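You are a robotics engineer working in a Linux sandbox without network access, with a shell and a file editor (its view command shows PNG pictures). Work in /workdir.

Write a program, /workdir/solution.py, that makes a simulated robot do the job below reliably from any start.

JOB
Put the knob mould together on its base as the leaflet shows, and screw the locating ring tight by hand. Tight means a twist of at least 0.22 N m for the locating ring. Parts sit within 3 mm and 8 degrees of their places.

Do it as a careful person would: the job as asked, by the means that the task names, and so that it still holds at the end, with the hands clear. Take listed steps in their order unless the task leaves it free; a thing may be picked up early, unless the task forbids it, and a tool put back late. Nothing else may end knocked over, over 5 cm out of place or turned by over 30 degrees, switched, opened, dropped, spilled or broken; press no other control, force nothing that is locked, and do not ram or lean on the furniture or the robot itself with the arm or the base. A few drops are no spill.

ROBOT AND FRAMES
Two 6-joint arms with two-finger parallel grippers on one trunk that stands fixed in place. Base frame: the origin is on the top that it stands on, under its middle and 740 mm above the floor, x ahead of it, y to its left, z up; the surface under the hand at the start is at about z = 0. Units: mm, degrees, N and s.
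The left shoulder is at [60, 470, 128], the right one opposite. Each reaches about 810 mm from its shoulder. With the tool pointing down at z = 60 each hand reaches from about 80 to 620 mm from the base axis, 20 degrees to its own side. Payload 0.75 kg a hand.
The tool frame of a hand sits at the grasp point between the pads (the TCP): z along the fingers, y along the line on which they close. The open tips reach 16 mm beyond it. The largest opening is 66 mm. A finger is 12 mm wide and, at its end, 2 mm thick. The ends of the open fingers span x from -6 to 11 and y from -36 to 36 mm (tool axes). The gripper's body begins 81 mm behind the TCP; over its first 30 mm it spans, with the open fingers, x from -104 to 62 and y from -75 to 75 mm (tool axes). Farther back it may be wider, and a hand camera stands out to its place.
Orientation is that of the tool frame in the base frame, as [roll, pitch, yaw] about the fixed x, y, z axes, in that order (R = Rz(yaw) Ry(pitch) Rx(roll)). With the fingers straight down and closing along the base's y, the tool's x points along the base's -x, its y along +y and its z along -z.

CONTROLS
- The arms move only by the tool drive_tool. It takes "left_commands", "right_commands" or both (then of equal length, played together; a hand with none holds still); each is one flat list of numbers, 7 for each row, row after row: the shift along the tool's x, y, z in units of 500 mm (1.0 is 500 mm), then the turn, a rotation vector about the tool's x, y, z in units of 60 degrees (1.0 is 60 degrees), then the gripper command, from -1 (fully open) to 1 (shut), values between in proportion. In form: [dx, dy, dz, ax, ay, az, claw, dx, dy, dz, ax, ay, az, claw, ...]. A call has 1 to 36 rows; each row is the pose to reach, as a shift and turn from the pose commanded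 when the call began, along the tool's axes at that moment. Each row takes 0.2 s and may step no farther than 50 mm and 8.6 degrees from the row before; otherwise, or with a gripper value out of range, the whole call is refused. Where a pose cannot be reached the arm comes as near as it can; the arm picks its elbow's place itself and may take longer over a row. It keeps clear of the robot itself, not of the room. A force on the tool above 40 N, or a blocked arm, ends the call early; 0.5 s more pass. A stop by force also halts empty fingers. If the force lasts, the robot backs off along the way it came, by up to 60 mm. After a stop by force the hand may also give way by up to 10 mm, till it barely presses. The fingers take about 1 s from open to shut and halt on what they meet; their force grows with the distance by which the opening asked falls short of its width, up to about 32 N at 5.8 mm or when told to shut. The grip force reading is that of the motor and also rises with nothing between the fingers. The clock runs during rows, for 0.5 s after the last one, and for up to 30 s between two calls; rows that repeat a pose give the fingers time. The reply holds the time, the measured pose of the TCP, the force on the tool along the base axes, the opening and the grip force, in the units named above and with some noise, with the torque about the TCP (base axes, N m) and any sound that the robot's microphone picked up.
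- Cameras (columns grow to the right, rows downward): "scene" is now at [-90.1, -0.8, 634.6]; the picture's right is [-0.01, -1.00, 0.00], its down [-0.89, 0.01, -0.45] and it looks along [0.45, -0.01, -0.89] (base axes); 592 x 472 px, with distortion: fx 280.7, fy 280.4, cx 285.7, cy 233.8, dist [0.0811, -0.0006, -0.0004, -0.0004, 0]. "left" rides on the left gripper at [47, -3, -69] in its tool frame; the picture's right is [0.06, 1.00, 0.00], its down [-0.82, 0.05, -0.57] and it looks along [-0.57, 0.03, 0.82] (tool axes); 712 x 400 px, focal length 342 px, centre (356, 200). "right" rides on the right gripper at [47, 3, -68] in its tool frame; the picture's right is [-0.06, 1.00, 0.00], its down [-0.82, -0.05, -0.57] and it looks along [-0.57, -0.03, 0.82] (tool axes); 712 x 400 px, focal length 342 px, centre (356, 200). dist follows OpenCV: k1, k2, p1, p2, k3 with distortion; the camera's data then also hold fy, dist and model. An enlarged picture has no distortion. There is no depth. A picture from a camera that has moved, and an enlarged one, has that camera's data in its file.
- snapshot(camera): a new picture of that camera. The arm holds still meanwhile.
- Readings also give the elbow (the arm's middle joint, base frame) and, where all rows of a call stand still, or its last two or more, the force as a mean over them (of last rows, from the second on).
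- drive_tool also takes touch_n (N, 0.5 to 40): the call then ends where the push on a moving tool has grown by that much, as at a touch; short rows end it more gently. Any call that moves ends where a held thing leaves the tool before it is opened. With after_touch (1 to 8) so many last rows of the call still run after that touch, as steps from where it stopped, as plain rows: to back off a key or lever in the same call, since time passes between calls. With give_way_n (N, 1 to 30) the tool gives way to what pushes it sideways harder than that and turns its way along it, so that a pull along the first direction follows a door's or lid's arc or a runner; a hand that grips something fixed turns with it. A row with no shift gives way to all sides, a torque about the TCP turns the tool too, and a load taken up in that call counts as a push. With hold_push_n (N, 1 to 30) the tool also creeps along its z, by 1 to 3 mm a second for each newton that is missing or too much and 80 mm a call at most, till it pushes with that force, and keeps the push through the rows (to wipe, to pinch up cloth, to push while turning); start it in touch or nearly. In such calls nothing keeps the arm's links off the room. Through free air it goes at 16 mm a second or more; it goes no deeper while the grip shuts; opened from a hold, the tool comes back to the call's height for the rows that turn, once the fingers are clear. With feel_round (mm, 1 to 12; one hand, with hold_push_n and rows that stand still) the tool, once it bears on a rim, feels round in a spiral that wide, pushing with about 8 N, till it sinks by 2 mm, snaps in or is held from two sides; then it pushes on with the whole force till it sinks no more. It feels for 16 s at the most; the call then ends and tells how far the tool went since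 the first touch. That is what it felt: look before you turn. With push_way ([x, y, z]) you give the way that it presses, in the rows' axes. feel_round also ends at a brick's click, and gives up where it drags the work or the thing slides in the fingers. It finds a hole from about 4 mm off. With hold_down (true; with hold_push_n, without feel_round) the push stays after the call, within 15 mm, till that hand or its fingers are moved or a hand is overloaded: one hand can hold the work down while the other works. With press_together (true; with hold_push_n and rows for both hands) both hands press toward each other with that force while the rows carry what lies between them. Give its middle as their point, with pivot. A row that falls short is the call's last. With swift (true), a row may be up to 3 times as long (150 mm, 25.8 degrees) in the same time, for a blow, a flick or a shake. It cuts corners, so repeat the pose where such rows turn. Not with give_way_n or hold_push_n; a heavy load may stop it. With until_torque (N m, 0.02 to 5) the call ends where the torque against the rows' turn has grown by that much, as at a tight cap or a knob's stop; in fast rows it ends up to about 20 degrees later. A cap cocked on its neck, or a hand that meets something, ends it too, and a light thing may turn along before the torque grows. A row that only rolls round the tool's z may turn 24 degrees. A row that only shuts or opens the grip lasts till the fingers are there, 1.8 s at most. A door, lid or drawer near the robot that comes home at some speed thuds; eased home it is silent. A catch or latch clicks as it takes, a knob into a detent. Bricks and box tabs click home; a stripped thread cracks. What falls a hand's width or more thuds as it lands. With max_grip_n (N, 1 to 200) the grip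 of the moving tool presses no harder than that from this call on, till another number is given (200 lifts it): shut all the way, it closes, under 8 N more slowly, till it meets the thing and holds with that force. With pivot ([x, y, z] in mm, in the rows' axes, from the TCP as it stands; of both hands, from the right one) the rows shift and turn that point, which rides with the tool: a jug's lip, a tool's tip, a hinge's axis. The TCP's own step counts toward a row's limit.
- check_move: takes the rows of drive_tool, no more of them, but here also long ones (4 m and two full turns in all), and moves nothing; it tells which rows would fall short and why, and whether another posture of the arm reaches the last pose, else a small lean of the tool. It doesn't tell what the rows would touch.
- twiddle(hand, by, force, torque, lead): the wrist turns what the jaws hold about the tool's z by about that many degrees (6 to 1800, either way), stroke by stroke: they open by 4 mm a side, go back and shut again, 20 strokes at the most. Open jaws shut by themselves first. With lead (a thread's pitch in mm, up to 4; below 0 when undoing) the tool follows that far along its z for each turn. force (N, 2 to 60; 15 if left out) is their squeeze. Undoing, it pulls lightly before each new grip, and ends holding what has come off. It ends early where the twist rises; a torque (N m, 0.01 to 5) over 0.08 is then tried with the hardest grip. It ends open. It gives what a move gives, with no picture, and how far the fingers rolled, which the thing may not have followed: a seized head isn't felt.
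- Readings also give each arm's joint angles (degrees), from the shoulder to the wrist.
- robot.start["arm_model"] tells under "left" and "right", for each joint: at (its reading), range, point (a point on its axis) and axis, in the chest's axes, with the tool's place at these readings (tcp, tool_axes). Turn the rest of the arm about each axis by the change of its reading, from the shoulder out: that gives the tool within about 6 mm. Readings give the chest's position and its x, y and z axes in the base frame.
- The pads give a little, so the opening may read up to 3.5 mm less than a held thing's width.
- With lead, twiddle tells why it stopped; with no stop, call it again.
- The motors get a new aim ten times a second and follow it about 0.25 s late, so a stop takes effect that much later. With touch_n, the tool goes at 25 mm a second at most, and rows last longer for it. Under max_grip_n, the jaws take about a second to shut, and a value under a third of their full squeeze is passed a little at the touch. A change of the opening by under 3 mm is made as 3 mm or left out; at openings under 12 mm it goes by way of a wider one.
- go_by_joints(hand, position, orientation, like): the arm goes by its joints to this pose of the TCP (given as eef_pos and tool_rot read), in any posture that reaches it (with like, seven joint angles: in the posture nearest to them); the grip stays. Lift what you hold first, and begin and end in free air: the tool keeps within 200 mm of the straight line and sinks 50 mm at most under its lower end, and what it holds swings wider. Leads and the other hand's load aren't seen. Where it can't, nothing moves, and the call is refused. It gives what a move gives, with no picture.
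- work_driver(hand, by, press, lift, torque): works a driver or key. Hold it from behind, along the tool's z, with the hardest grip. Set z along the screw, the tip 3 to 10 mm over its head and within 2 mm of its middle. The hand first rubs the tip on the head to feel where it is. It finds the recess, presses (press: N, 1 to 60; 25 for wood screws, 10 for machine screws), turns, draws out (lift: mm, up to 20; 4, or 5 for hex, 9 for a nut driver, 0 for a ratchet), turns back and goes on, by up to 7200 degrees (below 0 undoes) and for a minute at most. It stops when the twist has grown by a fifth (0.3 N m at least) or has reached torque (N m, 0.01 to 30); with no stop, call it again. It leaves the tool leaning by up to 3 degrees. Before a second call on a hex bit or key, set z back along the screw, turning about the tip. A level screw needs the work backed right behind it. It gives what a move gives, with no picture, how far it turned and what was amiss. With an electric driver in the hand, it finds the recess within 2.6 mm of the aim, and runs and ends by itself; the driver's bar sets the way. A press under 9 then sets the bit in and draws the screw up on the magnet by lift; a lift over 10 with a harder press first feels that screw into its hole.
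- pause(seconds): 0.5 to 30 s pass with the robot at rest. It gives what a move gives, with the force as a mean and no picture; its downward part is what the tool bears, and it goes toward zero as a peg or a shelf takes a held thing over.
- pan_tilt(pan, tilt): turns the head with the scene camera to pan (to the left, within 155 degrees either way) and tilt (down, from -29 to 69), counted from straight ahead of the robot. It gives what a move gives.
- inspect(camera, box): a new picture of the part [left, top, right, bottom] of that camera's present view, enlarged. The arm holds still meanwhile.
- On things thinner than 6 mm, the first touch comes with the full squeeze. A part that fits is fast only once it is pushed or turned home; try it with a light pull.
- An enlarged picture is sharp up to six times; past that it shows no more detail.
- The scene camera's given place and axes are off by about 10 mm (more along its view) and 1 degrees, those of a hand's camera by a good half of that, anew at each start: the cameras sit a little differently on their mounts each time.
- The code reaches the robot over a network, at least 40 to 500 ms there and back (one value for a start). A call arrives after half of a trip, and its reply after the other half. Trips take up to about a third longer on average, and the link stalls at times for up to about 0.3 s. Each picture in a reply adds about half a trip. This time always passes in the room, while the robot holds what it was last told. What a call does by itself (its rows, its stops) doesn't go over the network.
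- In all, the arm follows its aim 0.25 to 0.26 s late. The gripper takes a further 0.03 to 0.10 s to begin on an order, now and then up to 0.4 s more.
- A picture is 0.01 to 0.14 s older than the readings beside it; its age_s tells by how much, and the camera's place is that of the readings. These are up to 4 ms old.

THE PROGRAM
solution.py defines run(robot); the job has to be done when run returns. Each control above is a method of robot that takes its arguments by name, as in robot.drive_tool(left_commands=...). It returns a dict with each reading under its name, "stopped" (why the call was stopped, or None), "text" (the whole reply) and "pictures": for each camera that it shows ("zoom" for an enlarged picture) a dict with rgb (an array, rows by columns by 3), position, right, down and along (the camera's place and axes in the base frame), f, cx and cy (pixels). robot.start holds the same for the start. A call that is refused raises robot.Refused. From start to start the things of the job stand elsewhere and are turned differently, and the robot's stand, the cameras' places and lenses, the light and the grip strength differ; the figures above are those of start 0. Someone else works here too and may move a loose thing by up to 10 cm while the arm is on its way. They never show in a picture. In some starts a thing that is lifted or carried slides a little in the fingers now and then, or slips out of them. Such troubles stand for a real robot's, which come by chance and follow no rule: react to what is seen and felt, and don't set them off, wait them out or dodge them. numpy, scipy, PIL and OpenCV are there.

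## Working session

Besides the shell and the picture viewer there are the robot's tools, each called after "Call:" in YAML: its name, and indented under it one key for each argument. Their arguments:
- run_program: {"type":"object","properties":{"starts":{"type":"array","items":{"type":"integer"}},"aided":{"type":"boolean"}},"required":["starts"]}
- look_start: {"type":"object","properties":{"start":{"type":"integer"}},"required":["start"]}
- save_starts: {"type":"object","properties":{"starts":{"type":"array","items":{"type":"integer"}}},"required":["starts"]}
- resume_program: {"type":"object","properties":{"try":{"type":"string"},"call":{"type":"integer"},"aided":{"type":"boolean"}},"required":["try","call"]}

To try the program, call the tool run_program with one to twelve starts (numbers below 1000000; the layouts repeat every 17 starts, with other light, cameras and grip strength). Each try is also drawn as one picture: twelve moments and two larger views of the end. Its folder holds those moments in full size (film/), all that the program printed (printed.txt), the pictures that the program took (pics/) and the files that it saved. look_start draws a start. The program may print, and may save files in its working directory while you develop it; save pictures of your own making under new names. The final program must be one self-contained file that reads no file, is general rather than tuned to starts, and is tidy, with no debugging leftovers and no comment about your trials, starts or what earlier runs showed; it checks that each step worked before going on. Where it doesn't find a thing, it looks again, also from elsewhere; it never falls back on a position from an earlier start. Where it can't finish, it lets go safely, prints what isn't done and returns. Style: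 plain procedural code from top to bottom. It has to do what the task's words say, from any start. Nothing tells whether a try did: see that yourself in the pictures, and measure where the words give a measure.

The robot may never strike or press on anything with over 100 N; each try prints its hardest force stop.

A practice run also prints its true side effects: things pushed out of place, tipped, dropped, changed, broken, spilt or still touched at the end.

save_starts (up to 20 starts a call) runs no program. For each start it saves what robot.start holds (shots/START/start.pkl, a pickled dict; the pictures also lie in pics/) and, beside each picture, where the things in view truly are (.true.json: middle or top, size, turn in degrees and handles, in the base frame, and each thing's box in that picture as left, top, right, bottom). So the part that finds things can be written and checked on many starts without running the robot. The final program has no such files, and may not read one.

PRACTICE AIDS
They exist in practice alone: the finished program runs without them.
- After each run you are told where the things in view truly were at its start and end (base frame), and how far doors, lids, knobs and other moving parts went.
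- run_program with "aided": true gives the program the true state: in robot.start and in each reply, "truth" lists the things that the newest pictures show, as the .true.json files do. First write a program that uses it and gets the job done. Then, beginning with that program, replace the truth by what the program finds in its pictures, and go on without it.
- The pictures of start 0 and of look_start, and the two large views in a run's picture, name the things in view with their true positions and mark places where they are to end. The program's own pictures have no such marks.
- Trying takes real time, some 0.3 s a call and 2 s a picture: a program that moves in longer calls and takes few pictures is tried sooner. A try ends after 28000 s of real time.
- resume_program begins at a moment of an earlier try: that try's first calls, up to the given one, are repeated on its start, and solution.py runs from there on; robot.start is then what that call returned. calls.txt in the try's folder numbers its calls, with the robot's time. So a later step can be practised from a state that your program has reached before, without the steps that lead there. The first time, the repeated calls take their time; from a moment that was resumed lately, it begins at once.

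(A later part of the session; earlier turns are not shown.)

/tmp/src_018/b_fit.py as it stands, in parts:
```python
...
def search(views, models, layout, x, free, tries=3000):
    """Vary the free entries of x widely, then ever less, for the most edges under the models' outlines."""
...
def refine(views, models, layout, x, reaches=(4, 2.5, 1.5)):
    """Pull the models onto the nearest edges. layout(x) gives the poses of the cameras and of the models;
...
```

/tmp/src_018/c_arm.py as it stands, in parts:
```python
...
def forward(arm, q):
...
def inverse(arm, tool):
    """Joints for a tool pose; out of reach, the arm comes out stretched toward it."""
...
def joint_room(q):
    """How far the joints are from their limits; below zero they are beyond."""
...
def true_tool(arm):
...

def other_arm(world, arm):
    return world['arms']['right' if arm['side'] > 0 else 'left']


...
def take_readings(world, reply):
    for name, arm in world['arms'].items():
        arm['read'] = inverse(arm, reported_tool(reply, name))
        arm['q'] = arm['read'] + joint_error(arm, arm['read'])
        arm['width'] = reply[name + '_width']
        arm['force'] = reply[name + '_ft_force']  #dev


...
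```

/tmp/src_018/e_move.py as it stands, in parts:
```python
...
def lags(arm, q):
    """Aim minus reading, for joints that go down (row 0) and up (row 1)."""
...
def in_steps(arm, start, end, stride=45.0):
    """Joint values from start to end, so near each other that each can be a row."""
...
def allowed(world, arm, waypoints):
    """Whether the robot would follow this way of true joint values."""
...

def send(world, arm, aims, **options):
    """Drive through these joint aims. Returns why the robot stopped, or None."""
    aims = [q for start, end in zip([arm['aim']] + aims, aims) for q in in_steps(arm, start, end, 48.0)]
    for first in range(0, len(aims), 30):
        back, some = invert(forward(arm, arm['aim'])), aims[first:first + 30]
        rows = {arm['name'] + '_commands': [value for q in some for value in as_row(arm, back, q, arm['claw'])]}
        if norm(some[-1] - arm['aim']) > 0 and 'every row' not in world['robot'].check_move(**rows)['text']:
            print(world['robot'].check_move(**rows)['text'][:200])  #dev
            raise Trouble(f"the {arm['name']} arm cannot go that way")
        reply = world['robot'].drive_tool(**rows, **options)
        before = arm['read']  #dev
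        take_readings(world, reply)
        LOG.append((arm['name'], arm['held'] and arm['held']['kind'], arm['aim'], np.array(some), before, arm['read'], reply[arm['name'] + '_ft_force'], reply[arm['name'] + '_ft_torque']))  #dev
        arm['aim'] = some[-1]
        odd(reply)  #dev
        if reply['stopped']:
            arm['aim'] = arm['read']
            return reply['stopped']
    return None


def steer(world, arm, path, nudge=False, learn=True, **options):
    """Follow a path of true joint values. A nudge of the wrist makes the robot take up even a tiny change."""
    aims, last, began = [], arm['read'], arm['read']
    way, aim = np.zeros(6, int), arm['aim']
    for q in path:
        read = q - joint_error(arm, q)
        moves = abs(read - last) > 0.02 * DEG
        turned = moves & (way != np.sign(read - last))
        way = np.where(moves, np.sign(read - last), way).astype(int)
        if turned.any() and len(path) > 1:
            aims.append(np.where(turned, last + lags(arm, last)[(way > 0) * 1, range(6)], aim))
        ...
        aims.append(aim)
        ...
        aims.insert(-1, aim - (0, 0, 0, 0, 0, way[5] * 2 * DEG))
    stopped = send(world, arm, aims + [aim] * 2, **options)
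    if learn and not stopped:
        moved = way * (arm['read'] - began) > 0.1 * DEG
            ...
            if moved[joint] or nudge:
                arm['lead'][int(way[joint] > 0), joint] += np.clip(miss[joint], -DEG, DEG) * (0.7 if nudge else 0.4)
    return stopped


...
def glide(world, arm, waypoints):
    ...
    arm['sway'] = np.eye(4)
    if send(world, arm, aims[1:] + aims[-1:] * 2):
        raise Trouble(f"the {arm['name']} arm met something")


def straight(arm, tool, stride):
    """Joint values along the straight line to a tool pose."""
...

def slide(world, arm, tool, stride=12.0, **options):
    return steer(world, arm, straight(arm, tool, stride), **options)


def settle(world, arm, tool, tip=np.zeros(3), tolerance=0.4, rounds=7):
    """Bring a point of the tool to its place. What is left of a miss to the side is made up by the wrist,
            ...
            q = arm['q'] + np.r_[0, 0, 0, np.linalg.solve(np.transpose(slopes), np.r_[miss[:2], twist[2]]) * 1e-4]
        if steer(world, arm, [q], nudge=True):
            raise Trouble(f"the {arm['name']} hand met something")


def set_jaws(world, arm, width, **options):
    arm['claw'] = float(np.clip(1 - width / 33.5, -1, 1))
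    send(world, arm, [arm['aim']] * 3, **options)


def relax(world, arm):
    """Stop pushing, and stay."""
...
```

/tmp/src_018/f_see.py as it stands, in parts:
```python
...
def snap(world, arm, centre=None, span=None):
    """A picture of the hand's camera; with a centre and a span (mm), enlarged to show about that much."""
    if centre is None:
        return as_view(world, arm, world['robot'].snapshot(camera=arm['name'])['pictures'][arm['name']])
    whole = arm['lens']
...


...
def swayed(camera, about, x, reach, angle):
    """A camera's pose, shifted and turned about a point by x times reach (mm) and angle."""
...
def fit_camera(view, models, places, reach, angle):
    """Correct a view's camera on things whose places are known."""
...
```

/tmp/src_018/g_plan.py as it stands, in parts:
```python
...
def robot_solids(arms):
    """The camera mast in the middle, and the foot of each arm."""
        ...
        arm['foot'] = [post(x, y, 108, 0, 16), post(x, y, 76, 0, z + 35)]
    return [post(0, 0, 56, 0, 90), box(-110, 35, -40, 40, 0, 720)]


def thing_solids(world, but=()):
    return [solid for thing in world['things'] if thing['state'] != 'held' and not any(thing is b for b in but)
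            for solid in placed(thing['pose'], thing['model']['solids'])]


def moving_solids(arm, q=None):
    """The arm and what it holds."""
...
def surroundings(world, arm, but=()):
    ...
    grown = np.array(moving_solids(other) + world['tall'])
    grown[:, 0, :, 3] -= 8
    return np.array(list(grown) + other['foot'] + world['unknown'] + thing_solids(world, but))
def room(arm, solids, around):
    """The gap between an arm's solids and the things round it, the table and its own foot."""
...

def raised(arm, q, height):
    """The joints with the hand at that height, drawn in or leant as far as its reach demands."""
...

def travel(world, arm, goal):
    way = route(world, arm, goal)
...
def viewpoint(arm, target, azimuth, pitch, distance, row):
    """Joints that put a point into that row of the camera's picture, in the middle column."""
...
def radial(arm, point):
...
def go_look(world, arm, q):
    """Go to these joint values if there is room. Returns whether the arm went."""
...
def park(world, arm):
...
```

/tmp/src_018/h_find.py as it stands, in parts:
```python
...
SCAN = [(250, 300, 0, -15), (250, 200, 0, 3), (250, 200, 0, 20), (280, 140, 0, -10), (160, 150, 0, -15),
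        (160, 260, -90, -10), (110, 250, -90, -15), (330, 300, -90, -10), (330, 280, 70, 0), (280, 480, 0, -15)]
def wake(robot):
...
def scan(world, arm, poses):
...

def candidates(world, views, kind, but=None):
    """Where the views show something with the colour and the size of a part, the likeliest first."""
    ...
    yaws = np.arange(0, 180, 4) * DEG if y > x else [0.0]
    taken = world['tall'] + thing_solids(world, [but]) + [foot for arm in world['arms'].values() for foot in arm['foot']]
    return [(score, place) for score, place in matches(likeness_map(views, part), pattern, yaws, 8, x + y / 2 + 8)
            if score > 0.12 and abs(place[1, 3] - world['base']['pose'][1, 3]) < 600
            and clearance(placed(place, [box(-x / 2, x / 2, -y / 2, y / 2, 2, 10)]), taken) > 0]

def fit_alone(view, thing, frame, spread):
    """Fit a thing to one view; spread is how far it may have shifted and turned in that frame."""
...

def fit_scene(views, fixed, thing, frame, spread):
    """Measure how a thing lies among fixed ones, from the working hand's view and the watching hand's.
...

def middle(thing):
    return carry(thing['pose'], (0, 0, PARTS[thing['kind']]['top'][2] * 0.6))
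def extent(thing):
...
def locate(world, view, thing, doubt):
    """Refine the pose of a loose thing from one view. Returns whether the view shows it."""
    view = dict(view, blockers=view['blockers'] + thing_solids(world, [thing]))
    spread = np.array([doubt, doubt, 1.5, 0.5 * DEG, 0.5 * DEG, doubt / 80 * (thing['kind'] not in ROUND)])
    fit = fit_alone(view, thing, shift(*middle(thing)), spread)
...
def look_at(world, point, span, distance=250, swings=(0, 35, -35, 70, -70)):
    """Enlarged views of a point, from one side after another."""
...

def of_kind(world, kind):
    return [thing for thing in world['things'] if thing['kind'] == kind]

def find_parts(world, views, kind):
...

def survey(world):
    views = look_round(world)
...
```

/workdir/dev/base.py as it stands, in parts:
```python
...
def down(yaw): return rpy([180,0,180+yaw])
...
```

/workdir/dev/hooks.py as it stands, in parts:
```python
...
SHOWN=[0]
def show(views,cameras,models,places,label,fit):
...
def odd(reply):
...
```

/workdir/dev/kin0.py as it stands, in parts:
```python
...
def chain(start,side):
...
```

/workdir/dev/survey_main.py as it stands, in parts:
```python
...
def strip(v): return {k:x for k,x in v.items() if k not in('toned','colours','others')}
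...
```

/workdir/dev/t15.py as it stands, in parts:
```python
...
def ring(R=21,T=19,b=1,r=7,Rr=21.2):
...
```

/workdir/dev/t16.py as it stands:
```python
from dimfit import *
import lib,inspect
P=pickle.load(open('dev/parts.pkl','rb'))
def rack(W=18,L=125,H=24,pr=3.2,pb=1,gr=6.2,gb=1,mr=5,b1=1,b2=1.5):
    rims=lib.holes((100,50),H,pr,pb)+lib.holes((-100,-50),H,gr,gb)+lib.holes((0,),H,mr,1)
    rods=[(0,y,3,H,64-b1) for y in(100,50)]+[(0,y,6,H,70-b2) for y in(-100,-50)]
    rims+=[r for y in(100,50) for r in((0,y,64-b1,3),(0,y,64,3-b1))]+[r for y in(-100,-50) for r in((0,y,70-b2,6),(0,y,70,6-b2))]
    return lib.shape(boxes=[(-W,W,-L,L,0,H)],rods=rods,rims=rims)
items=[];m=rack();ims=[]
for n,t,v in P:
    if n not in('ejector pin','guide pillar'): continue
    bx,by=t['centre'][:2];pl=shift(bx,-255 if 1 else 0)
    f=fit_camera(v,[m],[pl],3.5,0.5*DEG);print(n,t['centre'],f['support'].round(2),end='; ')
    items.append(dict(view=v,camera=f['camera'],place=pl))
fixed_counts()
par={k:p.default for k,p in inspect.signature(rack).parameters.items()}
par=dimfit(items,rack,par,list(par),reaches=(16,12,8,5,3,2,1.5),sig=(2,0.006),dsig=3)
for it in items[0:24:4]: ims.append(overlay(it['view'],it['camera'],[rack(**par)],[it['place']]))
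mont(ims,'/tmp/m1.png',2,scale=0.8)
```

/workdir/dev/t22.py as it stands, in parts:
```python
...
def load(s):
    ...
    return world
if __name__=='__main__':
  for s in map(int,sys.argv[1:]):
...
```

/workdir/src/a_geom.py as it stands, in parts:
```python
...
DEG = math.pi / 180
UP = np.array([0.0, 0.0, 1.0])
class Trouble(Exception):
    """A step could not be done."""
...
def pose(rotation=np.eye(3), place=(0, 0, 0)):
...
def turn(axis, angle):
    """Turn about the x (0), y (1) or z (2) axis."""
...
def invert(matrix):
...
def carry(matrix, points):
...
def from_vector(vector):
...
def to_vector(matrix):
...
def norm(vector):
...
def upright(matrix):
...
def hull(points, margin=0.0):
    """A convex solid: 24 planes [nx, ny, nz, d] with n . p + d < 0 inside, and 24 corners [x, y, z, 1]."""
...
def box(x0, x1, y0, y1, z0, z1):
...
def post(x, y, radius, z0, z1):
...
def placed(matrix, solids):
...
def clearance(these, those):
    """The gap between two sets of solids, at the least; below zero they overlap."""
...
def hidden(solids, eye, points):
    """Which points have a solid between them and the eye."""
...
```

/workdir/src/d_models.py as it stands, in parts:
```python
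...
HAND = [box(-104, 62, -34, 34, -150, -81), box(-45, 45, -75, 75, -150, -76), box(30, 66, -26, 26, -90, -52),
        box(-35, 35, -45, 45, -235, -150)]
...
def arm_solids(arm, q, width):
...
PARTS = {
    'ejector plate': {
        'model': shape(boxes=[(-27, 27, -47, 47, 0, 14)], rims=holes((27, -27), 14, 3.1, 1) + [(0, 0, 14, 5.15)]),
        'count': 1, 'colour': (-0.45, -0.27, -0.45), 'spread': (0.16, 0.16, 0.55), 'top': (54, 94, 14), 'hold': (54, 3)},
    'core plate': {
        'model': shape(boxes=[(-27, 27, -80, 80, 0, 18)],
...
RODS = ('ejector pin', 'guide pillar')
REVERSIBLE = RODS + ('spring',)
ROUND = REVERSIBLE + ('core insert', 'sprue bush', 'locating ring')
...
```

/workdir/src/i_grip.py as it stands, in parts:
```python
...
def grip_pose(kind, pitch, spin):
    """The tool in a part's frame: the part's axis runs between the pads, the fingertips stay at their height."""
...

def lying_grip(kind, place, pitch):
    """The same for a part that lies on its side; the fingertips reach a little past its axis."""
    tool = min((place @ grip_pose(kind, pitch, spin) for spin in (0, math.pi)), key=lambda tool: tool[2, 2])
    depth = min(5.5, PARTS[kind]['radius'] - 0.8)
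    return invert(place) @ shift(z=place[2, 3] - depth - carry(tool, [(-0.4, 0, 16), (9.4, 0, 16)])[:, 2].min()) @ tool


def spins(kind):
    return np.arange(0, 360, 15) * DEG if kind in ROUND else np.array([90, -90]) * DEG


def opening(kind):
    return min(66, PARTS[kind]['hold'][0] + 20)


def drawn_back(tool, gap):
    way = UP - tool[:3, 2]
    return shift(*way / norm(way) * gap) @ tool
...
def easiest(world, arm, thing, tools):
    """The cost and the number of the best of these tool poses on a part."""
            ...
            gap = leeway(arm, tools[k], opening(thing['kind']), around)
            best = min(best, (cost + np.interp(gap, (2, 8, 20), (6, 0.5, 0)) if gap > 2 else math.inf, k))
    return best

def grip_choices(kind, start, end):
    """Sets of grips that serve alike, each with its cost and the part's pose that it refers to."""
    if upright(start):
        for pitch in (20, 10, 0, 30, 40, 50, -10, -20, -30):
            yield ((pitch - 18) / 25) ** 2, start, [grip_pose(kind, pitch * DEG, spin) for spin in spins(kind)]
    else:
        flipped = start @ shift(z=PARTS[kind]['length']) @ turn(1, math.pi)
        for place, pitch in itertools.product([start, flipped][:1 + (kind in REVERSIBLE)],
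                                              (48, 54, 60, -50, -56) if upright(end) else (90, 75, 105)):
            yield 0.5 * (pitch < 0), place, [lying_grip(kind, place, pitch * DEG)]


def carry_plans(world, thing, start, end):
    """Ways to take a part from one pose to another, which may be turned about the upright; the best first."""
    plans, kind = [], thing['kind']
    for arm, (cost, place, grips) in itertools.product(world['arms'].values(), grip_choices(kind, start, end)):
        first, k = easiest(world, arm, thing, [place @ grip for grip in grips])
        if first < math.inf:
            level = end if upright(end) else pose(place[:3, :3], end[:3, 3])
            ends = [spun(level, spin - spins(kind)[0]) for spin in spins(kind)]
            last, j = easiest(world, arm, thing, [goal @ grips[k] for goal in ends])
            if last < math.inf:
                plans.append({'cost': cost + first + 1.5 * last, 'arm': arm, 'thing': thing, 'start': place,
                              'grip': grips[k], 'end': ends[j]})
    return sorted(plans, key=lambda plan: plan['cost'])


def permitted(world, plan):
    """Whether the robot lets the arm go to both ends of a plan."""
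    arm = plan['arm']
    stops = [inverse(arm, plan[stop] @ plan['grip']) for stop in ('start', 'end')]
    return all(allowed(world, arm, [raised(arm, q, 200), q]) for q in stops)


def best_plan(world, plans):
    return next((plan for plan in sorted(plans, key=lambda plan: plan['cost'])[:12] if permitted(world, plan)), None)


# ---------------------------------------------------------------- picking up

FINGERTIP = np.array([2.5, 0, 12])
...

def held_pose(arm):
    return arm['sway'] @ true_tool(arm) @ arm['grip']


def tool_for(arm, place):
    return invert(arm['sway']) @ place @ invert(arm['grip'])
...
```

View /tmp/m.jpg

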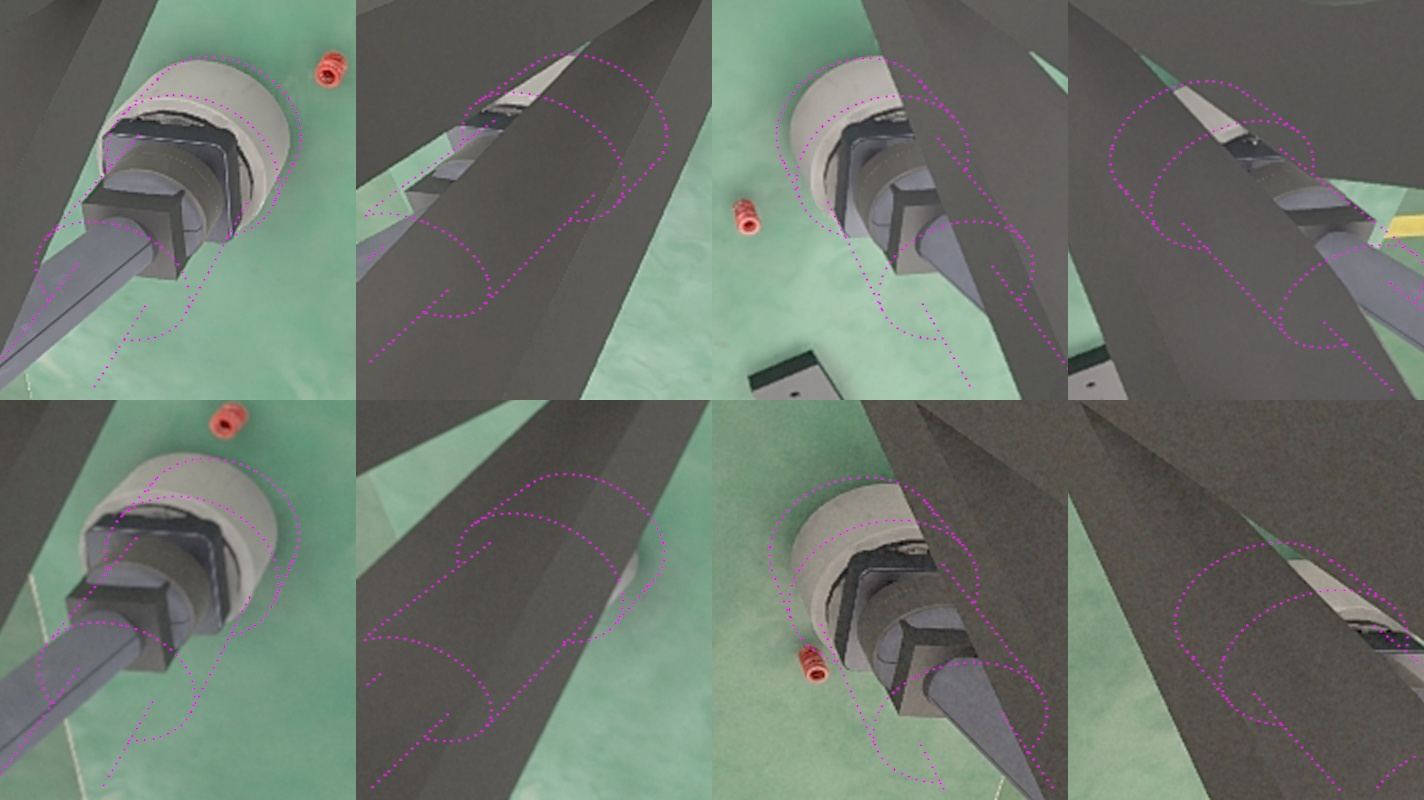

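```bash
cd /workdir && python - <<'E'
s=open('src/i_grip.py').read()
a=s.index("def lying_grip");b=s.index("def opening")
s=s[:a]+'''def lying_grip(kind, place, pitch):
    """The same for a part that lies on its side; the fingertips reach a little past its axis."""
    tool = place @ grip_pose(kind, pitch, math.pi * (pitch < 0))
    tips = place[2, 3] - min(5.5, PARTS[kind]['radius'] - 0.6)
    return invert(place) @ shift(z=tips - carry(tool, [(-0.4, 0, 16), (9.4, 0, 16)])[:, 2].min()) @ tool


def spins(kind):
    return np.arange(0, 360, 15) * DEG if kind in ROUND else np.array([90, -90]) * DEG


def turnings(kind, place):
    """The poses in which an upright part looks just the same."""
    return [place @ turn(2, spin - spins(kind)[0]) for spin in spins(kind)]


'''+s[b:]
a=s.index("def grip_choices");b=s.index("# ---------------------------------------------------------------- picking up")
s=s[:a]+'''def grip_choices(kind, start, end):
    """Sets of grips that serve alike, each with its cost and the part's pose that it refers to."""
    if upright(start):
        for pitch in (20, 10, 0, 30, 40, 50, -10, -20, -30):
            yield ((pitch - 18) / 25) ** 2, start, [grip_pose(kind, pitch * DEG, spin) for spin in spins(kind)]
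    else:
        flipped = start @ shift(z=PARTS[kind]['length']) @ turn(0, math.pi)
        for place, pitch in itertools.product([start, flipped][:1 + (kind in REVERSIBLE)],
                                              (48, 54, 60, -50, -56) if upright(end) else (90, 75, 105)):
            yield 0.5 * (pitch < 0), place, [lying_grip(kind, place, pitch * DEG)]


def carry_plans(world, thing, start, ends, choices=None):
    """Ways to take a part from a pose to any one of some others."""
    plans, choices = [], choices or grip_choices(thing['kind'], start, ends[0])
    for arm, (cost, place, grips) in itertools.product(world['arms'].values(), choices):
        first, k = easiest(world, arm, thing, [place @ grip for grip in grips])
        last, j = easiest(world, arm, thing, [end @ grips[k] for end in ends]) if first < math.inf else (0, 0)
        if first + last < math.inf:
            plans.append({'cost': cost + first + 1.5 * last, 'arm': arm, 'thing': thing, 'start': place,
                          'grip': grips[k], 'end': ends[j]})
    return plans


def best_plan(world, plans, tries=12):
    """The cheapest plan for which the robot lets the arm go to both ends, or None."""
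    for plan in sorted(plans, key=lambda plan: plan['cost'])[:tries]:
        arm = plan['arm']
        stops = [inverse(arm, plan[stop] @ plan['grip']) for stop in ('start', 'end')]
        if all(allowed(world, arm, [raised(arm, q, 200), q]) for q in stops):
            return plan
    return None


def seat_plans(world, thing, start, seat):
    """A spring that was picked up lying is let go on its pin, where the leaning hand still has room."""
    early = 30 * (thing['kind'] == 'spring' and not upright(start))
    return carry_plans(world, thing, start, turnings(thing['kind'], seat @ shift(z=early)))


def obstacles(world, but=None):
    return world['tall'] + thing_solids(world, [but]) + [foot for arm in world['arms'].values() for foot in arm['foot']]


def free_spots(world, thing, count):
    """Bare places on the table, some way apart, near the part and the base."""
    base, here, around = world['base']['pose'], middle(thing), obstacles(world, thing)
    spots = []
    for spot in sorted((shift(x, y) for x in range(110, 440, 20) for y in range(-400, 401, 20)),
                       key=lambda spot: norm(spot[:3, 3] - here) + 1.5 * norm(spot[:3, 3] - base[:3, 3])):
        if len(spots) < count and all(norm(spot - other) > 70 for other in spots) \\
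                and clearance([post(*spot[:2, 3], extent(thing) / 2 + 30, 0, 30)], around) > 0:
            spots.append(spot)
    return spots


def relay_plans(world, thing, seat):
    """Ways to put a part down where it can be taken better; their cost includes the way on from there."""
    kind, plans = thing['kind'], []
    if upright(thing['pose']):
        stops = [turnings(kind, spot) for spot in free_spots(world, thing, 12)]
    else:
        stops = [[lying(kind, spot[:3, 3], yaw * DEG)] for spot in free_spots(world, thing, 5) for yaw in range(0, 360, 30)]
    for ends in stops:
        onward = min((plan['cost'] for plan in seat_plans(world, thing, ends[0], seat)), default=math.inf)
        if onward < 8:
            plans += [dict(plan, cost=plan['cost'] + onward + 0.5) for plan in carry_plans(world, thing, thing['pose'], ends)]
    return plans


def drag_plan(world, thing, seat):
    """A way to take a plate near one end and draw it over the table to where there is room for the hand."""
    kind, start, around = thing['kind'], thing['pose'], obstacles(world, thing)
    choices = [(abs(pitch - 10) / 60 + abs(share), start,
                [shift(y=share * PARTS[kind]['top'][1]) @ grip_pose(kind, pitch * DEG, spin)])
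               for share in (0.25, -0.25, 0.37, -0.37) for pitch in range(-40, 50, 10) for spin in spins(kind)]
    for distance, angle in itertools.product((50, 80, 110, 150), np.arange(0, 360, 30) * DEG):
        way = [shift(gone * math.cos(angle), gone * math.sin(angle)) @ start for gone in range(0, distance + 1, 10)]
        gaps = [clearance(placed(place, thing['model']['solids']), around) for place in way]
        if min(gaps[1:]) > min(gaps[0] - 1, 8) and way[-1][0, 3] > 60 \\
                and best_plan(world, [plan for plan in seat_plans(world, thing, way[-1], seat) if plan['cost'] < 3], 2):
            return best_plan(world, carry_plans(world, thing, start, way[-1:], choices), len(choices))
    return None


'''+s[b:]
s=s[:s.index("# ---------------------------------------------------------------- picking up")]
s=s.replace("np.interp(gap, (2, 8, 20), (6, 0.5, 0))","np.interp(gap, (2, 9, 22), (6, 0.5, 0))")
open('src/i_grip.py','w').write(s.rstrip()+'\n')

open('src/j_work.py','w').write('''

# ---------------------------------------------------------------- picking up and putting down

FINGERTIP = np.array([2.5, 0, 12])


def close_look(world, arm, thing, doubt):
    if not locate(world, snap(world, arm, middle(thing), extent(thing) + 6 * doubt), thing, doubt):
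        thing['state'] = 'lost'
        raise Trouble(f"the {thing['kind']} is not where it was")


def reach_for(world, arm, thing, grip):
    """Bring the open fingers round a part."""
    park(world, other_arm(world, arm))
    set_jaws(world, arm, opening(thing['kind']))
    travel(world, arm, inverse(arm, drawn_back(thing['pose'] @ grip, 45)))
    close_look(world, arm, thing, 4.0)
    slide(world, arm, drawn_back(thing['pose'] @ grip, 8))
    close_look(world, arm, thing, 1.5)
    if settle(world, arm, thing['pose'] @ grip, FINGERTIP, 0.8) > 3:
        raise Trouble(f"the fingers do not get round the {thing['kind']}")


def take_hold(world, plan):
    arm, thing = plan['arm'], plan['thing']
    print('PLAN', thing['kind'], arm['name'], round(plan['cost'], 1), plan['start'][:3, 3].round(), plan['end'][:3, 3].round(), (inverse(arm, plan['start'] @ plan['grip']) / DEG).round(), (inverse(arm, plan['end'] @ plan['grip']) / DEG).round())  #dev
    thing['pose'] = plan['start']
    reach_for(world, arm, thing, plan['grip'])
    arm['grip'] = invert(true_tool(arm)) @ thing['pose']
    arm['grip'][1, 3] = 0
    set_jaws(world, arm, 0)
    arm['held'], arm['own lead'], thing['state'] = thing, arm['lead'].copy(), 'held'
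    check_grip(arm)


def lift(world, arm, height):
    slide(world, arm, shift(z=height) @ true_tool(arm), 4.0)


def tool_for(arm, place):
    return invert(arm['sway']) @ place @ invert(arm['grip'])


def lower(world, arm, end, push=0.0):
    """Lower the held part until something bears it with that force. Returns its height over the end pose."""
    height = aim = held_pose(arm)[2, 3] - end[2, 3]
    while height > -2.5 - push / 6 and (height - aim < 6 or arm['force'] < push) and height - aim < 50:
        aim -= 5 if height - aim < 6 else np.clip((push - arm['force']) / 3, 1.5, 5)
        slide(world, arm, tool_for(arm, shift(z=aim) @ end), 8.0, learn=False)
        height = held_pose(arm)[2, 3] - end[2, 3]
        if push or height - aim > 5: print('  lower', round(aim), (to_vector(invert(end) @ held_pose(arm)) / np.repeat([1, DEG], 3)).round(1), round(arm['force']))  #dev
    return height


def let_go(world, arm):
    thing = arm['held']
    relax(world, arm)
    release(arm, 'loose')
    set_jaws(world, arm, opening(thing['kind']))
    slide(world, arm, drawn_back(true_tool(arm), 45), 8.0)


def set_down(world, arm, end):
    """Put the held part on the table."""
    thing = arm['held']
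    travel(world, arm, inverse(arm, tool_for(arm, shift(z=35) @ end)))
    thing['pose'], tool = held_pose(arm), true_tool(arm)
    fit = fit_alone(snap(world, arm), thing, tool @ shift(*FINGERTIP), IN_HAND[0])
    if fit['support'][0] > 0.65:
        arm['grip'] = invert(tool) @ fit['pose']
    settle(world, arm, tool_for(arm, shift(z=10) @ end), arm['grip'][:3, 3], 2.0)
    lower(world, arm, end)
    let_go(world, arm)
    thing['pose'] = shift(*(thing['pose'] - end)[:2, 3]) @ end


def move_aside(world, plan):
    take_hold(world, plan)
    lift(world, plan['arm'], 45)
    set_down(world, plan['arm'], plan['end'])


def drag(world, plan):
    arm = plan['arm']
    take_hold(world, plan)
    slide(world, arm, shift(*(plan['end'] - plan['start'])[:2, 3], 2) @ true_tool(arm), 4.0)
    let_go(world, arm)
    plan['thing']['pose'] = plan['end']


# ---------------------------------------------------------------- seating a part

# How far a part may have shifted and turned between the pads: as a rule, and after a slide.
IN_HAND = np.array([(1.5, 0.5, 1.5, DEG, 2.5 * DEG, DEG), (5, 0.5, 5, DEG, 10 * DEG, DEG)])


def fitted(world):
    return [thing for thing in world['things'] if thing['state'] == 'fitted']


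def watch(world, arm, seat, height):
    """Bring the other hand's camera to one place after another from which it sees the held part over its seat."""
    watcher, thing = other_arm(world, arm), arm['held']
    x, y = np.array(PARTS[thing['kind']]['top'][:2]) / 2 + 1
    target = carry(seat, (0, 0, height))
    points = carry(seat, [(x * math.cos(a), y * math.sin(a), height + z) for a in np.arange(8) * math.pi / 4 for z in (-2, 5)])
    stops = [inverse(arm, tool_for(arm, seat @ shift(z=z))) for z in (height, 0, height + 30)]
    working = [solid for q in stops for solid in moving_solids(arm, q)]
    screens = moving_solids(arm, stops[0]) + thing_solids(world) + world['tall']
    options, tried = [], []
    for swing, pitch, distance in itertools.product(range(-80, 81, 20), (10, 25, 40), (190, 240, 300)):
        q = viewpoint(watcher, target, radial(watcher, target) + swing * DEG, pitch * DEG, distance + y / 2, 110)
        if joint_room(q) > 0:
            eyes = [(forward(a, at) @ a['mount'])[:3, 3] - target for a, at in ((watcher, q), (arm, stops[0]))]
            across = norm(np.cross(*eyes)) / norm(eyes[0]) / norm(eyes[1])
            options.append((4 * hidden(screens, target + eyes[0], points).mean() - 2 * across + distance / 200
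                            + (swing / 100) ** 2 + ((pitch - 28) / 30) ** 2, swing, q))
    for _, swing, q in sorted(options, key=lambda option: option[0]):
        if swing not in tried and clearance(arm_solids(watcher, q, 66), working) > 25 and go_look(world, watcher, q):
            tried.append(swing)
            yield watcher


def measure_held(world, arm):
    """Measure the held part against the fitted ones with both cameras. Returns whether they show it."""
    thing, tool = arm['held'], true_tool(arm)
    thing['pose'] = tool @ arm['grip']
    views = [snap(world, arm), snap(world, other_arm(world, arm), carry(thing['pose'], (0, 0, 3)), max(110, extent(thing) * 0.9))]
    for spread in IN_HAND:
        place = fit_held(views, fitted(world), thing, tool @ shift(*FINGERTIP), spread)
        if place is not None:
            arm['grip'] = invert(arm['sway'] @ tool) @ place
            return True
    return False


def line_up(world, arm, place):
    """Bring the held part to a pose, by what both cameras see. Returns whether it is there."""
    lever = max(PARTS[arm['held']['kind']]['top'][1] / 2 - 15, 0) * (arm['held']['kind'] not in ROUND)
    for attempt in range(7):
        if not measure_held(world, arm):
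            return False
        miss = to_vector(invert(place) @ held_pose(arm))
        print('  miss', (miss / np.repeat([1, DEG], 3)).round(2), 'in hand', arm['grip'][:3, 3].round(1), (arm['grip'][:2, 2] / DEG).round(1))  #dev
        limit = 0.6 + 0.25 * max(0, attempt - 2)
        if max(norm(miss[:2]), abs(miss[2]) / 3.5, norm(miss[3:5]) / DEG / 2.2, abs(miss[5]) * lever * 1.2) < limit:
            return True
        settle(world, arm, tool_for(arm, place), arm['grip'][:3, 3])
    return False


def insert(world, arm, end, step):
    """Put the held part into its seat as far as it goes, and let go of it."""
    entry = step['seat'][2, 3] + step['entry'] - end[2, 3]
    above = end @ shift(z=entry + 22)
    travel(world, arm, inverse(arm, tool_for(arm, above)))
    for attempt, _ in zip(range(5), watch(world, arm, end, entry + 3)):
        settle(world, arm, tool_for(arm, end @ shift(z=entry + 12)), arm['grip'][:3, 3], 2.0)
        if line_up(world, arm, end @ shift(z=entry + 4)):
            height = lower(world, arm, end)
            if height < step['fit'] + 2.5 or attempt > 1 and height < entry - 8:
                if step['push']:
                    lower(world, arm, end, step['push'])
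                let_go(world, arm)
                return
        slide(world, arm, tool_for(arm, above), 5.0)
    raise Trouble(f"the {step['kind']} does not go in")


def height_in_seat(world, thing, step, watcher=None):
    """How high a part sits over its seat, or None if it is not there."""
    seat, kind = step['seat'], thing['kind']
    point, span = carry(seat, (0, 0, PARTS[kind]['top'][2] * 0.7)), max(110, extent(thing))
    views = itertools.chain([snap(world, watcher, point, span)] if watcher else [], look_at(world, point, span))
    spread = np.array([0.7, 0.7, 2, 1.5 * DEG, 1.5 * DEG, DEG * (kind not in ROUND)])
    for view in itertools.islice(views, 3):
        view = aligned(view, fitted(world), thing)
        view['blockers'] = view['blockers'] + [solid for other in fitted(world) for solid in placed(other['pose'], other['model']['solids'])]
        fits = [fit_alone(view, dict(thing, pose=seat @ shift(z=z)), seat @ shift(z=z), spread) for z in range(0, step['entry'] + 3, 5)]
        fit = max(fits, key=lambda fit: fit['support'][0])
        show([view], [view['camera']], [thing['model']], [fit['pose']], kind, fit)  #dev
        miss = to_vector(invert(seat) @ fit['pose'])
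        print('  SEAT', kind, (miss / np.repeat([1, DEG], 3)).round(2), [round(float(f['support'][0]), 2) for f in fits], fit['borne'].sum())  #dev
        if fit['support'][0] > 0.62 and fit['borne'].sum() > 40 and norm(miss[:2]) < 2.5:
            thing['pose'] = fit['pose']
            return miss[2]
    return None


def push_home(world, thing, step):
    """Take a part again that is stuck on the way into its seat, and push it on."""
    seat = min(turnings(thing['kind'], step['seat']), key=lambda place: norm(place - thing['pose']))
    plan = best_plan(world, carry_plans(world, thing, thing['pose'], [seat]))
    if not plan:
        raise Trouble(f"the {thing['kind']} is stuck out of reach")
    take_hold(world, plan)
    arm = plan['arm']
    arm['sway'] = thing['pose'] @ invert(true_tool(arm) @ arm['grip'])
    lower(world, arm, seat, max(step['push'], 15))
    let_go(world, arm)


def confirm(world, thing, step, watcher=None):
    """See to it that a part that is at its seat sits home. Returns whether it does."""
    for attempt in range(3):
        height = height_in_seat(world, thing, step, watcher)
        if height is None:
            return False
        if height < step['rest'] + 1.6:
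            thing['pose'], thing['state'] = step['seat'] @ shift(z=min(height, step['rest'])), 'fitted'
            return True
        thing['state'], watcher = 'loose', None
        if attempt < 2:
            push_home(world, thing, step)
    raise Trouble(f"the {thing['kind']} does not go home")


def screw_tight(world, ring):
    """Take the ring from straight above, so that the wrist turns it about its own axis, and screw it down."""
    grips = [grip_pose(ring['kind'], 0, spin) @ shift(2.5) for spin in spins(ring['kind'])]
    plan = best_plan(world, carry_plans(world, ring, ring['pose'], [ring['pose']], [(0, ring['pose'], grips)]))
    arm = plan['arm']
    reach_for(world, arm, ring, plan['grip'])
    checkpoint(world, 'screw')  #dev
    for _ in range(3):
        reply = world['robot'].twiddle(hand=arm['name'], by=1080, force=20, torque=0.4, lead=2)
        take_readings(world, reply)
        print(reply['text'], true_tool(arm)[:3, 3])  #dev
    arm['aim'] = arm['read']
    slide(world, arm, drawn_back(true_tool(arm), 45), 8.0)


# ---------------------------------------------------------------- the job

# The leaflet's steps: the part, its seat on the base (y, z), and how high above that it first meets anything.
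STEPS = [('ejector plate', 0, 14, 34), ('ejector pin', 27, 16, 12), ('ejector pin', -27, 16, 12),
         ('spring', 27, 28, 48), ('spring', -27, 28, 48), ('guide pillar', 64, 26, 22), ('guide pillar', -64, 26, 22),
         ('core plate', 0, 48, 44), ('core insert', 27, 56, 20), ('core insert', -27, 56, 20),
         ('cavity plate', 0, 66, 26), ('sprue bush', 0, 66, 27), ('locating ring', 0, 86, 15)]


def new_step(world, kind, y, z, entry):
    """Inserts are a push fit over their last millimetres, and the ring rests on its thread until it is turned."""
    rest = 7 * (kind == 'locating ring')
    return {'kind': kind, 'seat': world['base']['pose'] @ shift(0, y, z), 'entry': entry, 'rest': rest,
            'fit': 7 if kind == 'core insert' else rest, 'push': 32 * (kind == 'core insert')}


def clear_hands(world):
    """Put down what a hand still holds, and take both hands out of the way."""
    for arm in world['arms'].values():
        relax(world, arm)
        if arm['held']:
            thing = arm['held']
            lift(world, arm, 45)
            ends = [end for spot in free_spots(world, thing, 4) for end in turnings(thing['kind'], spot)]
            _, k = easiest(world, arm, thing, [tool_for(arm, end) for end in ends])
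            set_down(world, arm, ends[k])
        elif arm['claw'] > 0.95:
            set_jaws(world, arm, min(66, arm['width'] + 20))
        if true_tool(arm)[2, 3] < 160:
            slide(world, arm, drawn_back(true_tool(arm), 40), 8.0)
    for arm in world['arms'].values():
        park(world, arm)


def advance(world, step):
    """Do the next thing that a step needs. Returns whether the step is done."""
    kind, seat = step['kind'], step['seat']
    for thing in of_kind(world, kind, 'lost'):
        if norm((thing['pose'] - seat)[:2, 3]) < 25 and confirm(world, thing, step):
            return True
        find_again(world, thing)
    if not of_kind(world, kind, 'loose'):
        find_missing(world, kind)
    for arm in world['arms'].values():
        park(world, arm)
    things = of_kind(world, kind, 'loose')
    direct = best_plan(world, [plan for thing in things for plan in seat_plans(world, thing, thing['pose'], seat)])
    bar = direct['cost'] if direct else math.inf
    if bar > (3 if kind not in RODS else 12):
        relay = best_plan(world, [plan for thing in things for plan in relay_plans(world, thing, seat) if plan['cost'] < bar])
        pull = kind not in ROUND and min(bar, relay['cost'] if relay else bar) > 5 and drag_plan(world, things[0], seat)
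        if pull:
            drag(world, pull)
            return False
        if relay:
            move_aside(world, relay)
            return False
    if not direct:
        raise Trouble(f'no way to bring the {kind} to its seat')
    arm, thing = direct['arm'], direct['thing']
    take_hold(world, direct)
    lift(world, arm, 45)
    insert(world, arm, direct['end'], step)
    thing['state'] = 'lost'
    return confirm(world, thing, step, other_arm(world, arm))


def do_step(world, step):
    for _ in range(10):
        try:
            if advance(world, step):
                return
        except (Trouble, world['robot'].Refused) as trouble:
            print(f'Trying again: {trouble}.')
            checkpoint(world, 'trouble')  #dev
            clear_hands(world)
    raise Trouble(f"the {step['kind']} could not be fitted")
''')

s=open('src/c_arm.py').read()
s=s.replace("        arm['force'] = reply[name + '_ft_force']  #dev\n","        arm['force'] = reply[name + '_ft_force'][2]\n    world['clock'] = reply['clock']  #dev\n")
s=s.replace('''def other_arm(''','''def held_pose(arm):
    return arm['sway'] @ true_tool(arm) @ arm['grip']


def other_arm(''')
open('src/c_arm.py','w').write(s)

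s=open('src/e_move.py').read()
s=s.replace('''def send(world, arm, aims, **options):
    """Drive through these joint aims. Returns why the robot stopped, or None."""''','''def release(arm, state):
    arm['held'].update(pose=held_pose(arm), state=state)
    arm['held'], arm['lead'] = None, arm['own lead']


def check_grip(arm):
    thing = arm['held']
    if thing and not -4.5 < arm['width'] - PARTS[thing['kind']]['hold'][0] < 1.5:
        release(arm, 'lost')
        raise Trouble(f"the {thing['kind']} is not between the fingers")


def send(world, arm, aims):
    """Drive through these joint aims."""''')
s=s.replace("drive_tool(**rows, **options)","drive_tool(**rows)")
s=s.replace('''        arm['aim'] = some[-1]
        odd(reply)  #dev
        if reply['stopped']:
            arm['aim'] = arm['read']
            return reply['stopped']
    return None
''','''        arm['aim'] = arm['read'] + lags(arm, arm['read']).mean(0) if reply['stopped'] else some[-1]
        odd(reply)  #dev
        check_grip(arm)
        if reply['stopped']:
            raise Trouble(f"the {arm['name']} arm was stopped ({reply['stopped']})")
''')
s=s.replace("nudge=False, learn=True, **options):","nudge=False, learn=True):")
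s=s.replace('''    stopped = send(world, arm, aims + [aim] * 2, **options)
    if learn and not stopped:''','''    send(world, arm, aims + [aim] * 2)
    if learn:''').replace("(0.7 if nudge else 0.4)\n    return stopped\n","(0.7 if nudge else 0.4)\n")
s=s.replace('''    if send(world, arm, aims[1:] + aims[-1:] * 2):
        raise Trouble(f"the {arm['name']} arm met something")
''','''    send(world, arm, aims[1:] + aims[-1:] * 2)
''')
s=s.replace('''def slide(world, arm, tool, stride=12.0, **options):
    return steer(world, arm, straight(arm, tool, stride), **options)''','''def slide(world, arm, tool, stride=12.0, learn=True):
    steer(world, arm, straight(arm, tool, stride), learn=learn)''')
s=s.replace('''        if steer(world, arm, [q], nudge=True):
            raise Trouble(f"the {arm['name']} hand met something")
''','''        steer(world, arm, [q], nudge=True)
''')
s=s.replace("def set_jaws(world, arm, width, **options):","def set_jaws(world, arm, width):").replace("[arm['aim']] * 3, **options)","[arm['aim']] * 3)")
open('src/e_move.py','w').write(s)

s=open('src/g_plan.py').read()
s=s.replace("    return [post(0, 0, 56, 0, 90), box(-110, 35, -40, 40, 0, 720)]","""    pole = hull([(x + a, b, z) for x, z in ((0, 110), (-90, 600)) for a in (-20, 20) for b in (-20, 20)])
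    return [post(0, 0, 51, 0, 50), post(0, 0, 42, 50, 115), pole, box(-150, -30, -80, 80, 560, 720)]""")
s=s.replace("grown[:, 0, :, 3] -= 8","grown[:, 0, :, 3] -= 4")
s=s.replace("if thing['state'] != 'held' and not any","if thing['state'] in ('loose', 'fitted') and not any")
a=s.index("def raised");b=s.index("def travel")
s=s[:a]+'''def raised(arm, q, height, inward=0):
    """The joints with the hand at that height, drawn in or leant as far as its reach demands."""
    tool = forward(arm, q)
    out = np.r_[tool[:2, 3] - arm['shoulder'][:2], 0]
    out /= norm(out)
    for back, lean in ((0, 0), (0, 10), (30, 10), (60, 15), (-50, 0), (100, 20), (-100, 0), (150, 25)):
        place = np.r_[tool[:2, 3] - (back + inward) * out[:2], max(height, tool[2, 3])]
        lifted = inverse(arm, shift(*place) @ from_vector(np.r_[0, 0, 0, np.cross(out, UP) * lean * DEG]) @ pose(tool[:3, :3]))
        if joint_room(lifted) > 0:
            return lifted
    return q


def route(world, arm, goal):
    """Waypoints that keep the arm clear of everything on its way to these joint values, or None."""
    start, around = arm['q'], surroundings(world, arm)
    ends = [room(arm, moving_solids(arm, q), around) for q in (start, goal)]
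    ways = [[goal]]
    for inward, height in itertools.product((0, 70, 140), (130, 180, 250, 340)):
        ups = [raised(arm, start, height, inward), raised(arm, goal, height, inward)]
        ways += [[ups[0], goal], [ups[1], goal], ups + [goal]]
    for inward, height in itertools.product((0, 70), (130, 250, 340)):
        ways.append([raised(arm, start, height, inward), raised(arm, arm['home'], height), raised(arm, goal, height, inward), goal])
    for margin, way in itertools.product((35, 18, 8), ways):
        path = [q for a, b in zip([start] + way, way) for q in in_steps(arm, a, b, min(30, 1.5 * margin))]
        places = np.array([forward(arm, q)[:3, 3] for q in [start] + path])
        away = [np.linalg.norm(places - place, axis=1) * margin / 290 for place in places[[0, -1]]]
        need = np.minimum(margin, np.minimum(ends[0] + away[0], ends[1] + away[1]) - 2)
        if all(room(arm, moving_solids(arm, path[k]), around) >= need[k + 1]
               for k in sorted(range(len(path)), key=lambda k: k % 4)):
            return way
    return None


'''+s[b:]
open('src/g_plan.py','w').write(s)

s=open('src/h_find.py').read()
a=s.index("def fit_scene");b=s.index("def middle")
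s=s[:a]+'''def aligned(view, fixed, thing):
    """A view with its camera corrected on things that are fixed, which that thing may partly hide."""
    rest = dict(view, camera=view['arm']['sway'] @ view['camera'],
                blockers=view['blockers'] + placed(thing['pose'], thing['model']['solids']))
    fit = fit_camera(rest, [other['model'] for other in fixed], [other['pose'] for other in fixed], 2.5, 0.6 * DEG)
    return dict(view, camera=fit['camera'])


def fit_held(views, fixed, thing, frame, spread):
    """Measure how a held thing lies over fixed ones, from the holding hand's view and the watching hand's.
    Returns its pose, or None if the views do not bear it out."""
    models, places = [other['model'] for other in [thing] + fixed], [other['pose'] for other in fixed]
    sways = [views[0]['arm']['sway'], aligned(views[1], fixed, thing)['camera'] @ invert(views[1]['camera'])]

    def layout(x):
        moved = [swayed(sway, frame[:3, 3], x[6 * k + 6:6 * k + 12], 1.5, 0.4 * DEG) for k, sway in enumerate(sways)]
        place = moved[0] @ frame @ from_vector(x[:6] * spread) @ invert(frame) @ thing['pose']
        return [sway @ view['camera'] for sway, view in zip(moved, views)], [place] + places

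    x = np.r_[fit_alone(views[0], thing, frame, spread)['x'], np.zeros(12)]
    fit = refine(views, models, layout, search(views, models, layout, x, [0, 2, 4, 6, 7, 8, 9, 10, 11]), (6, 4, 2.5, 1.5))
    cameras, poses = layout(fit['x'])
    show(views, cameras, models, poses, thing['kind'], fit)  #dev
    if fit['borne'][:, 0].sum() < 0.6 * max(fit['sought'][:, 0].sum(), 50) \\
            or fit['borne'][1].sum() < 0.5 * max(fit['sought'][1].sum(), 100):
        return None
    for view, camera in zip(views, cameras):
        view['arm']['sway'] = camera @ invert(view['camera'])
    return poses[0]


def lying(kind, point, yaw):
    """The pose of a round part on its side, with its middle over a point of what it lies on."""
    return shift(*point) @ turn(2, yaw) @ shift(z=PARTS[kind]['radius']) @ turn(1, math.pi / 2) @ shift(z=-PARTS[kind]['length'] / 2)


'''+s[b:]
s=s.replace('''def of_kind(world, kind):
    return [thing for thing in world['things'] if thing['kind'] == kind]''','''def of_kind(world, kind, state=None):
    return [thing for thing in world['things'] if thing['kind'] == kind and state in (None, thing['state'])]''')
s=s.replace("doubt / 80 * (thing['kind'] not in ROUND)])","doubt / 80 * (thing['kind'] not in ROUND or not upright(thing['pose']))])")
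s=s.replace("def candidates(world, views, kind, but=None):","def candidates(world, views, kind):")
s=s.replace("    taken = world['tall'] + thing_solids(world, [but]) + [foot for arm in world['arms'].values() for foot in arm['foot']]\n","")
s=s.replace("2, 10)]), taken) > 0]","2, 10)]), obstacles(world)) > 0]")
s=s.replace('''def survey(world):''','''def find_again(world, thing):
    """Look round the place where a part was last."""
    world['things'] = [other for other in world['things'] if other is not thing]
    views = list(itertools.islice(look_at(world, middle(thing) * (1, 1, 0), None, 340), 3))
    dump(views, thing)  #dev
    if 'colour' in PARTS[thing['kind']]:
        find_parts(world, views, thing['kind'])


def find_missing(world, kind):
    """Look over the whole table again."""
    views = []
    for arm in world['arms'].values():
        park(world, other_arm(world, arm))
        park(world, arm)
        views += scan(world, arm, SCAN)
    if 'colour' in PARTS[kind]:
        find_parts(world, views, kind)
    if not of_kind(world, kind, 'loose'):
        raise Trouble(f'no {kind} is to be seen')


def survey(world):''')
open('src/h_find.py','w').write(s)
s=open('src/f_see.py').read()
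s=s.replace("    if centre is None:\n","    if span is None:\n");open('src/f_see.py','w').write(s)
s=open('src/i_grip.py').read()
a=s.index("def obstacles");b=s.index("def free_spots");ob=s[a:b];s=s[:a]+s[b:];open('src/i_grip.py','w').write(s)
s=open('src/g_plan.py').read();s=s.replace("def moving_solids",ob+"def moving_solids");open('src/g_plan.py','w').write(s)
E
cat >> dev/hooks.py <<'E'
import pickle,time,os,resource,traceback,sys
STEP=[0];DUMPS=[0]
def checkpoint(world,tag):
    name=f"w_{STEP[0]:02d}_{tag}_{world['clock']:.0f}.pkl"
    pickle.dump((STEP[0],{k:v for k,v in world.items() if k!='robot'}),open(name,'wb'))
    if tag!='step': print('   checkpoint',name)
def dump(views,thing):
    DUMPS[0]+=1
    pickle.dump((views,thing),open(f'views{DUMPS[0]}.pkl','wb'))
    if views: cv2.imwrite(f'views{DUMPS[0]}.jpg',np.hstack([v['rgb'] for v in views[:2]])[:,:,::-1]);print('   dumped',DUMPS[0],thing['pose'][:3,3])
E
sed -i "s/    if len(views)>1 or fit\[\"support\"\]\[0\]<0.75: print/    if fit[\"support\"][0]<0.7: print/" dev/hooks.py
cat > dev/job_main.py <<'E'
def run(robot):
    np.set_printoptions(precision=2,suppress=True,linewidth=170)
    sys.stdout=open('out.txt','w',buffering=1)
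    first=0
    if robot.start['clock']>1:
        first,world=pickle.load(open(open('/workdir/dev/resume.txt').read().strip(),'rb'));world['robot']=robot
        for t in world['things'][1:]: t['model']=PARTS[t['kind']]['model']
    else:
        world=wake(robot);survey(world)
        print('found',len(world['things'])-1)
    try:
        for k,row in enumerate(STEPS):
            if k<first: continue
            STEP[0]=k;checkpoint(world,'step');print('STEP',k,row[0],round(world['clock']),'fit',SHOWN[0]+1)
            do_step(world,new_step(world,*row))
        STEP[0]=13;checkpoint(world,'step')
        screw_tight(world,of_kind(world,'locating ring')[0])
        clear_hands(world)
        print('DONE')
    except Exception as e: traceback.print_exc(file=sys.stdout);print('FAILED',e)
    print('cpu',round(time.process_time()),'mem',resource.getrusage(0).ru_maxrss//1000)
E
python dev/build.py dev/job_main.py
cd dev; python - <<'E'
s=open('t22.py').read()
a=s.index("if __name__")
s=s[:a].replace("    return world","    world['tall']=robot_solids(world['arms'])+world['tall'][2:]\n    return world")+'''import lib
def fake(world,arm,w):
    t=forward(arm,w[-1]);c=carry(t,(0,0,-110))
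    return clearance(placed(t,HAND[:2]),arm['foot'][1:])>12
lib.allowed=fake
if __name__=='__main__':
  for s in map(int,sys.argv[1:]):
    world=load(s);out=f'{s}: ';t0=time.time()
    for row in STEPS:
        step=new_step(world,*row);seat=step['seat'];kind=row[0]
        things=of_kind(world,kind,'loose');thing=things[0]
        p=best_plan(world,[p for t in things for p in seat_plans(world,t,t['pose'],seat)]);bar=p['cost'] if p else math.inf
        def d(p): return f"{p['arm']['name'][0]}{math.degrees(math.acos(-p['grip'][2,2])):.0f}:{p['cost']:.1f}" if p else 'NONE'
        if p: thing=p['thing']
        if bar>2: out+=f"{kind} {d(p)} "
        if bar>3:
            r=best_plan(world,[p for t in things for p in relay_plans(world,t,seat) if p['cost']<bar]);out+=f"[relay {d(r)} {r and r['end'][:2,3]}] "
            if kind not in ROUND: r=drag_plan(world,thing,seat);out+=f"[drag {d(r)} {r and (r['end']-r['start'])[:2,3]}] "
        thing['pose']=seat;thing['state']='fitted'
    print(out,round(time.time()-t0))
'''
open('t22.py','w').write(s)
E
(python t22.py 0 1 2 3 4 5 6 7 8 > /tmp/o1 &  python t22.py 9 10 11 12 13 14 15 16 > /tmp/o2; wait; cat /tmp/o1 /tmp/o2)
```

```text
1755 lines
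0: spring r30:2.2 core plate NONE [relay NONE None] [drag l20:1.1 [50.  0.]]  8
1: guide pillar r40:2.5  4
2: spring r30:3.7 [relay NONE None]  25
3: ejector plate NONE [relay NONE None] [drag l20:1.3 [50.  0.]]  6
4: core plate l0:2.9  6
5: guide pillar r40:2.3  6
6: core insert l30:2.7  5
7: spring l30:6.3 [relay l40:4.4 [110. 220.]]  23
8:  6
9:  6
10: core insert r50:6.5 [relay NONE None] locating ring l10:2.3  16
11: sprue bush r40:5.3 [relay NONE None]  20
12: guide pillar l40:2.5 locating ring r40:3.0 [relay r20:1.2 [150. -80.]]  15
13:  6
14: core insert l10:5.8 [relay NONE None] cavity plate l30:4.7 [relay NONE None] [drag l20:1.7 [50.  0.]]  21
15: guide pillar r40:2.3 cavity plate NONE [relay NONE None] [drag l20:0.6 [25.  43.3]]  5
16:  5
```

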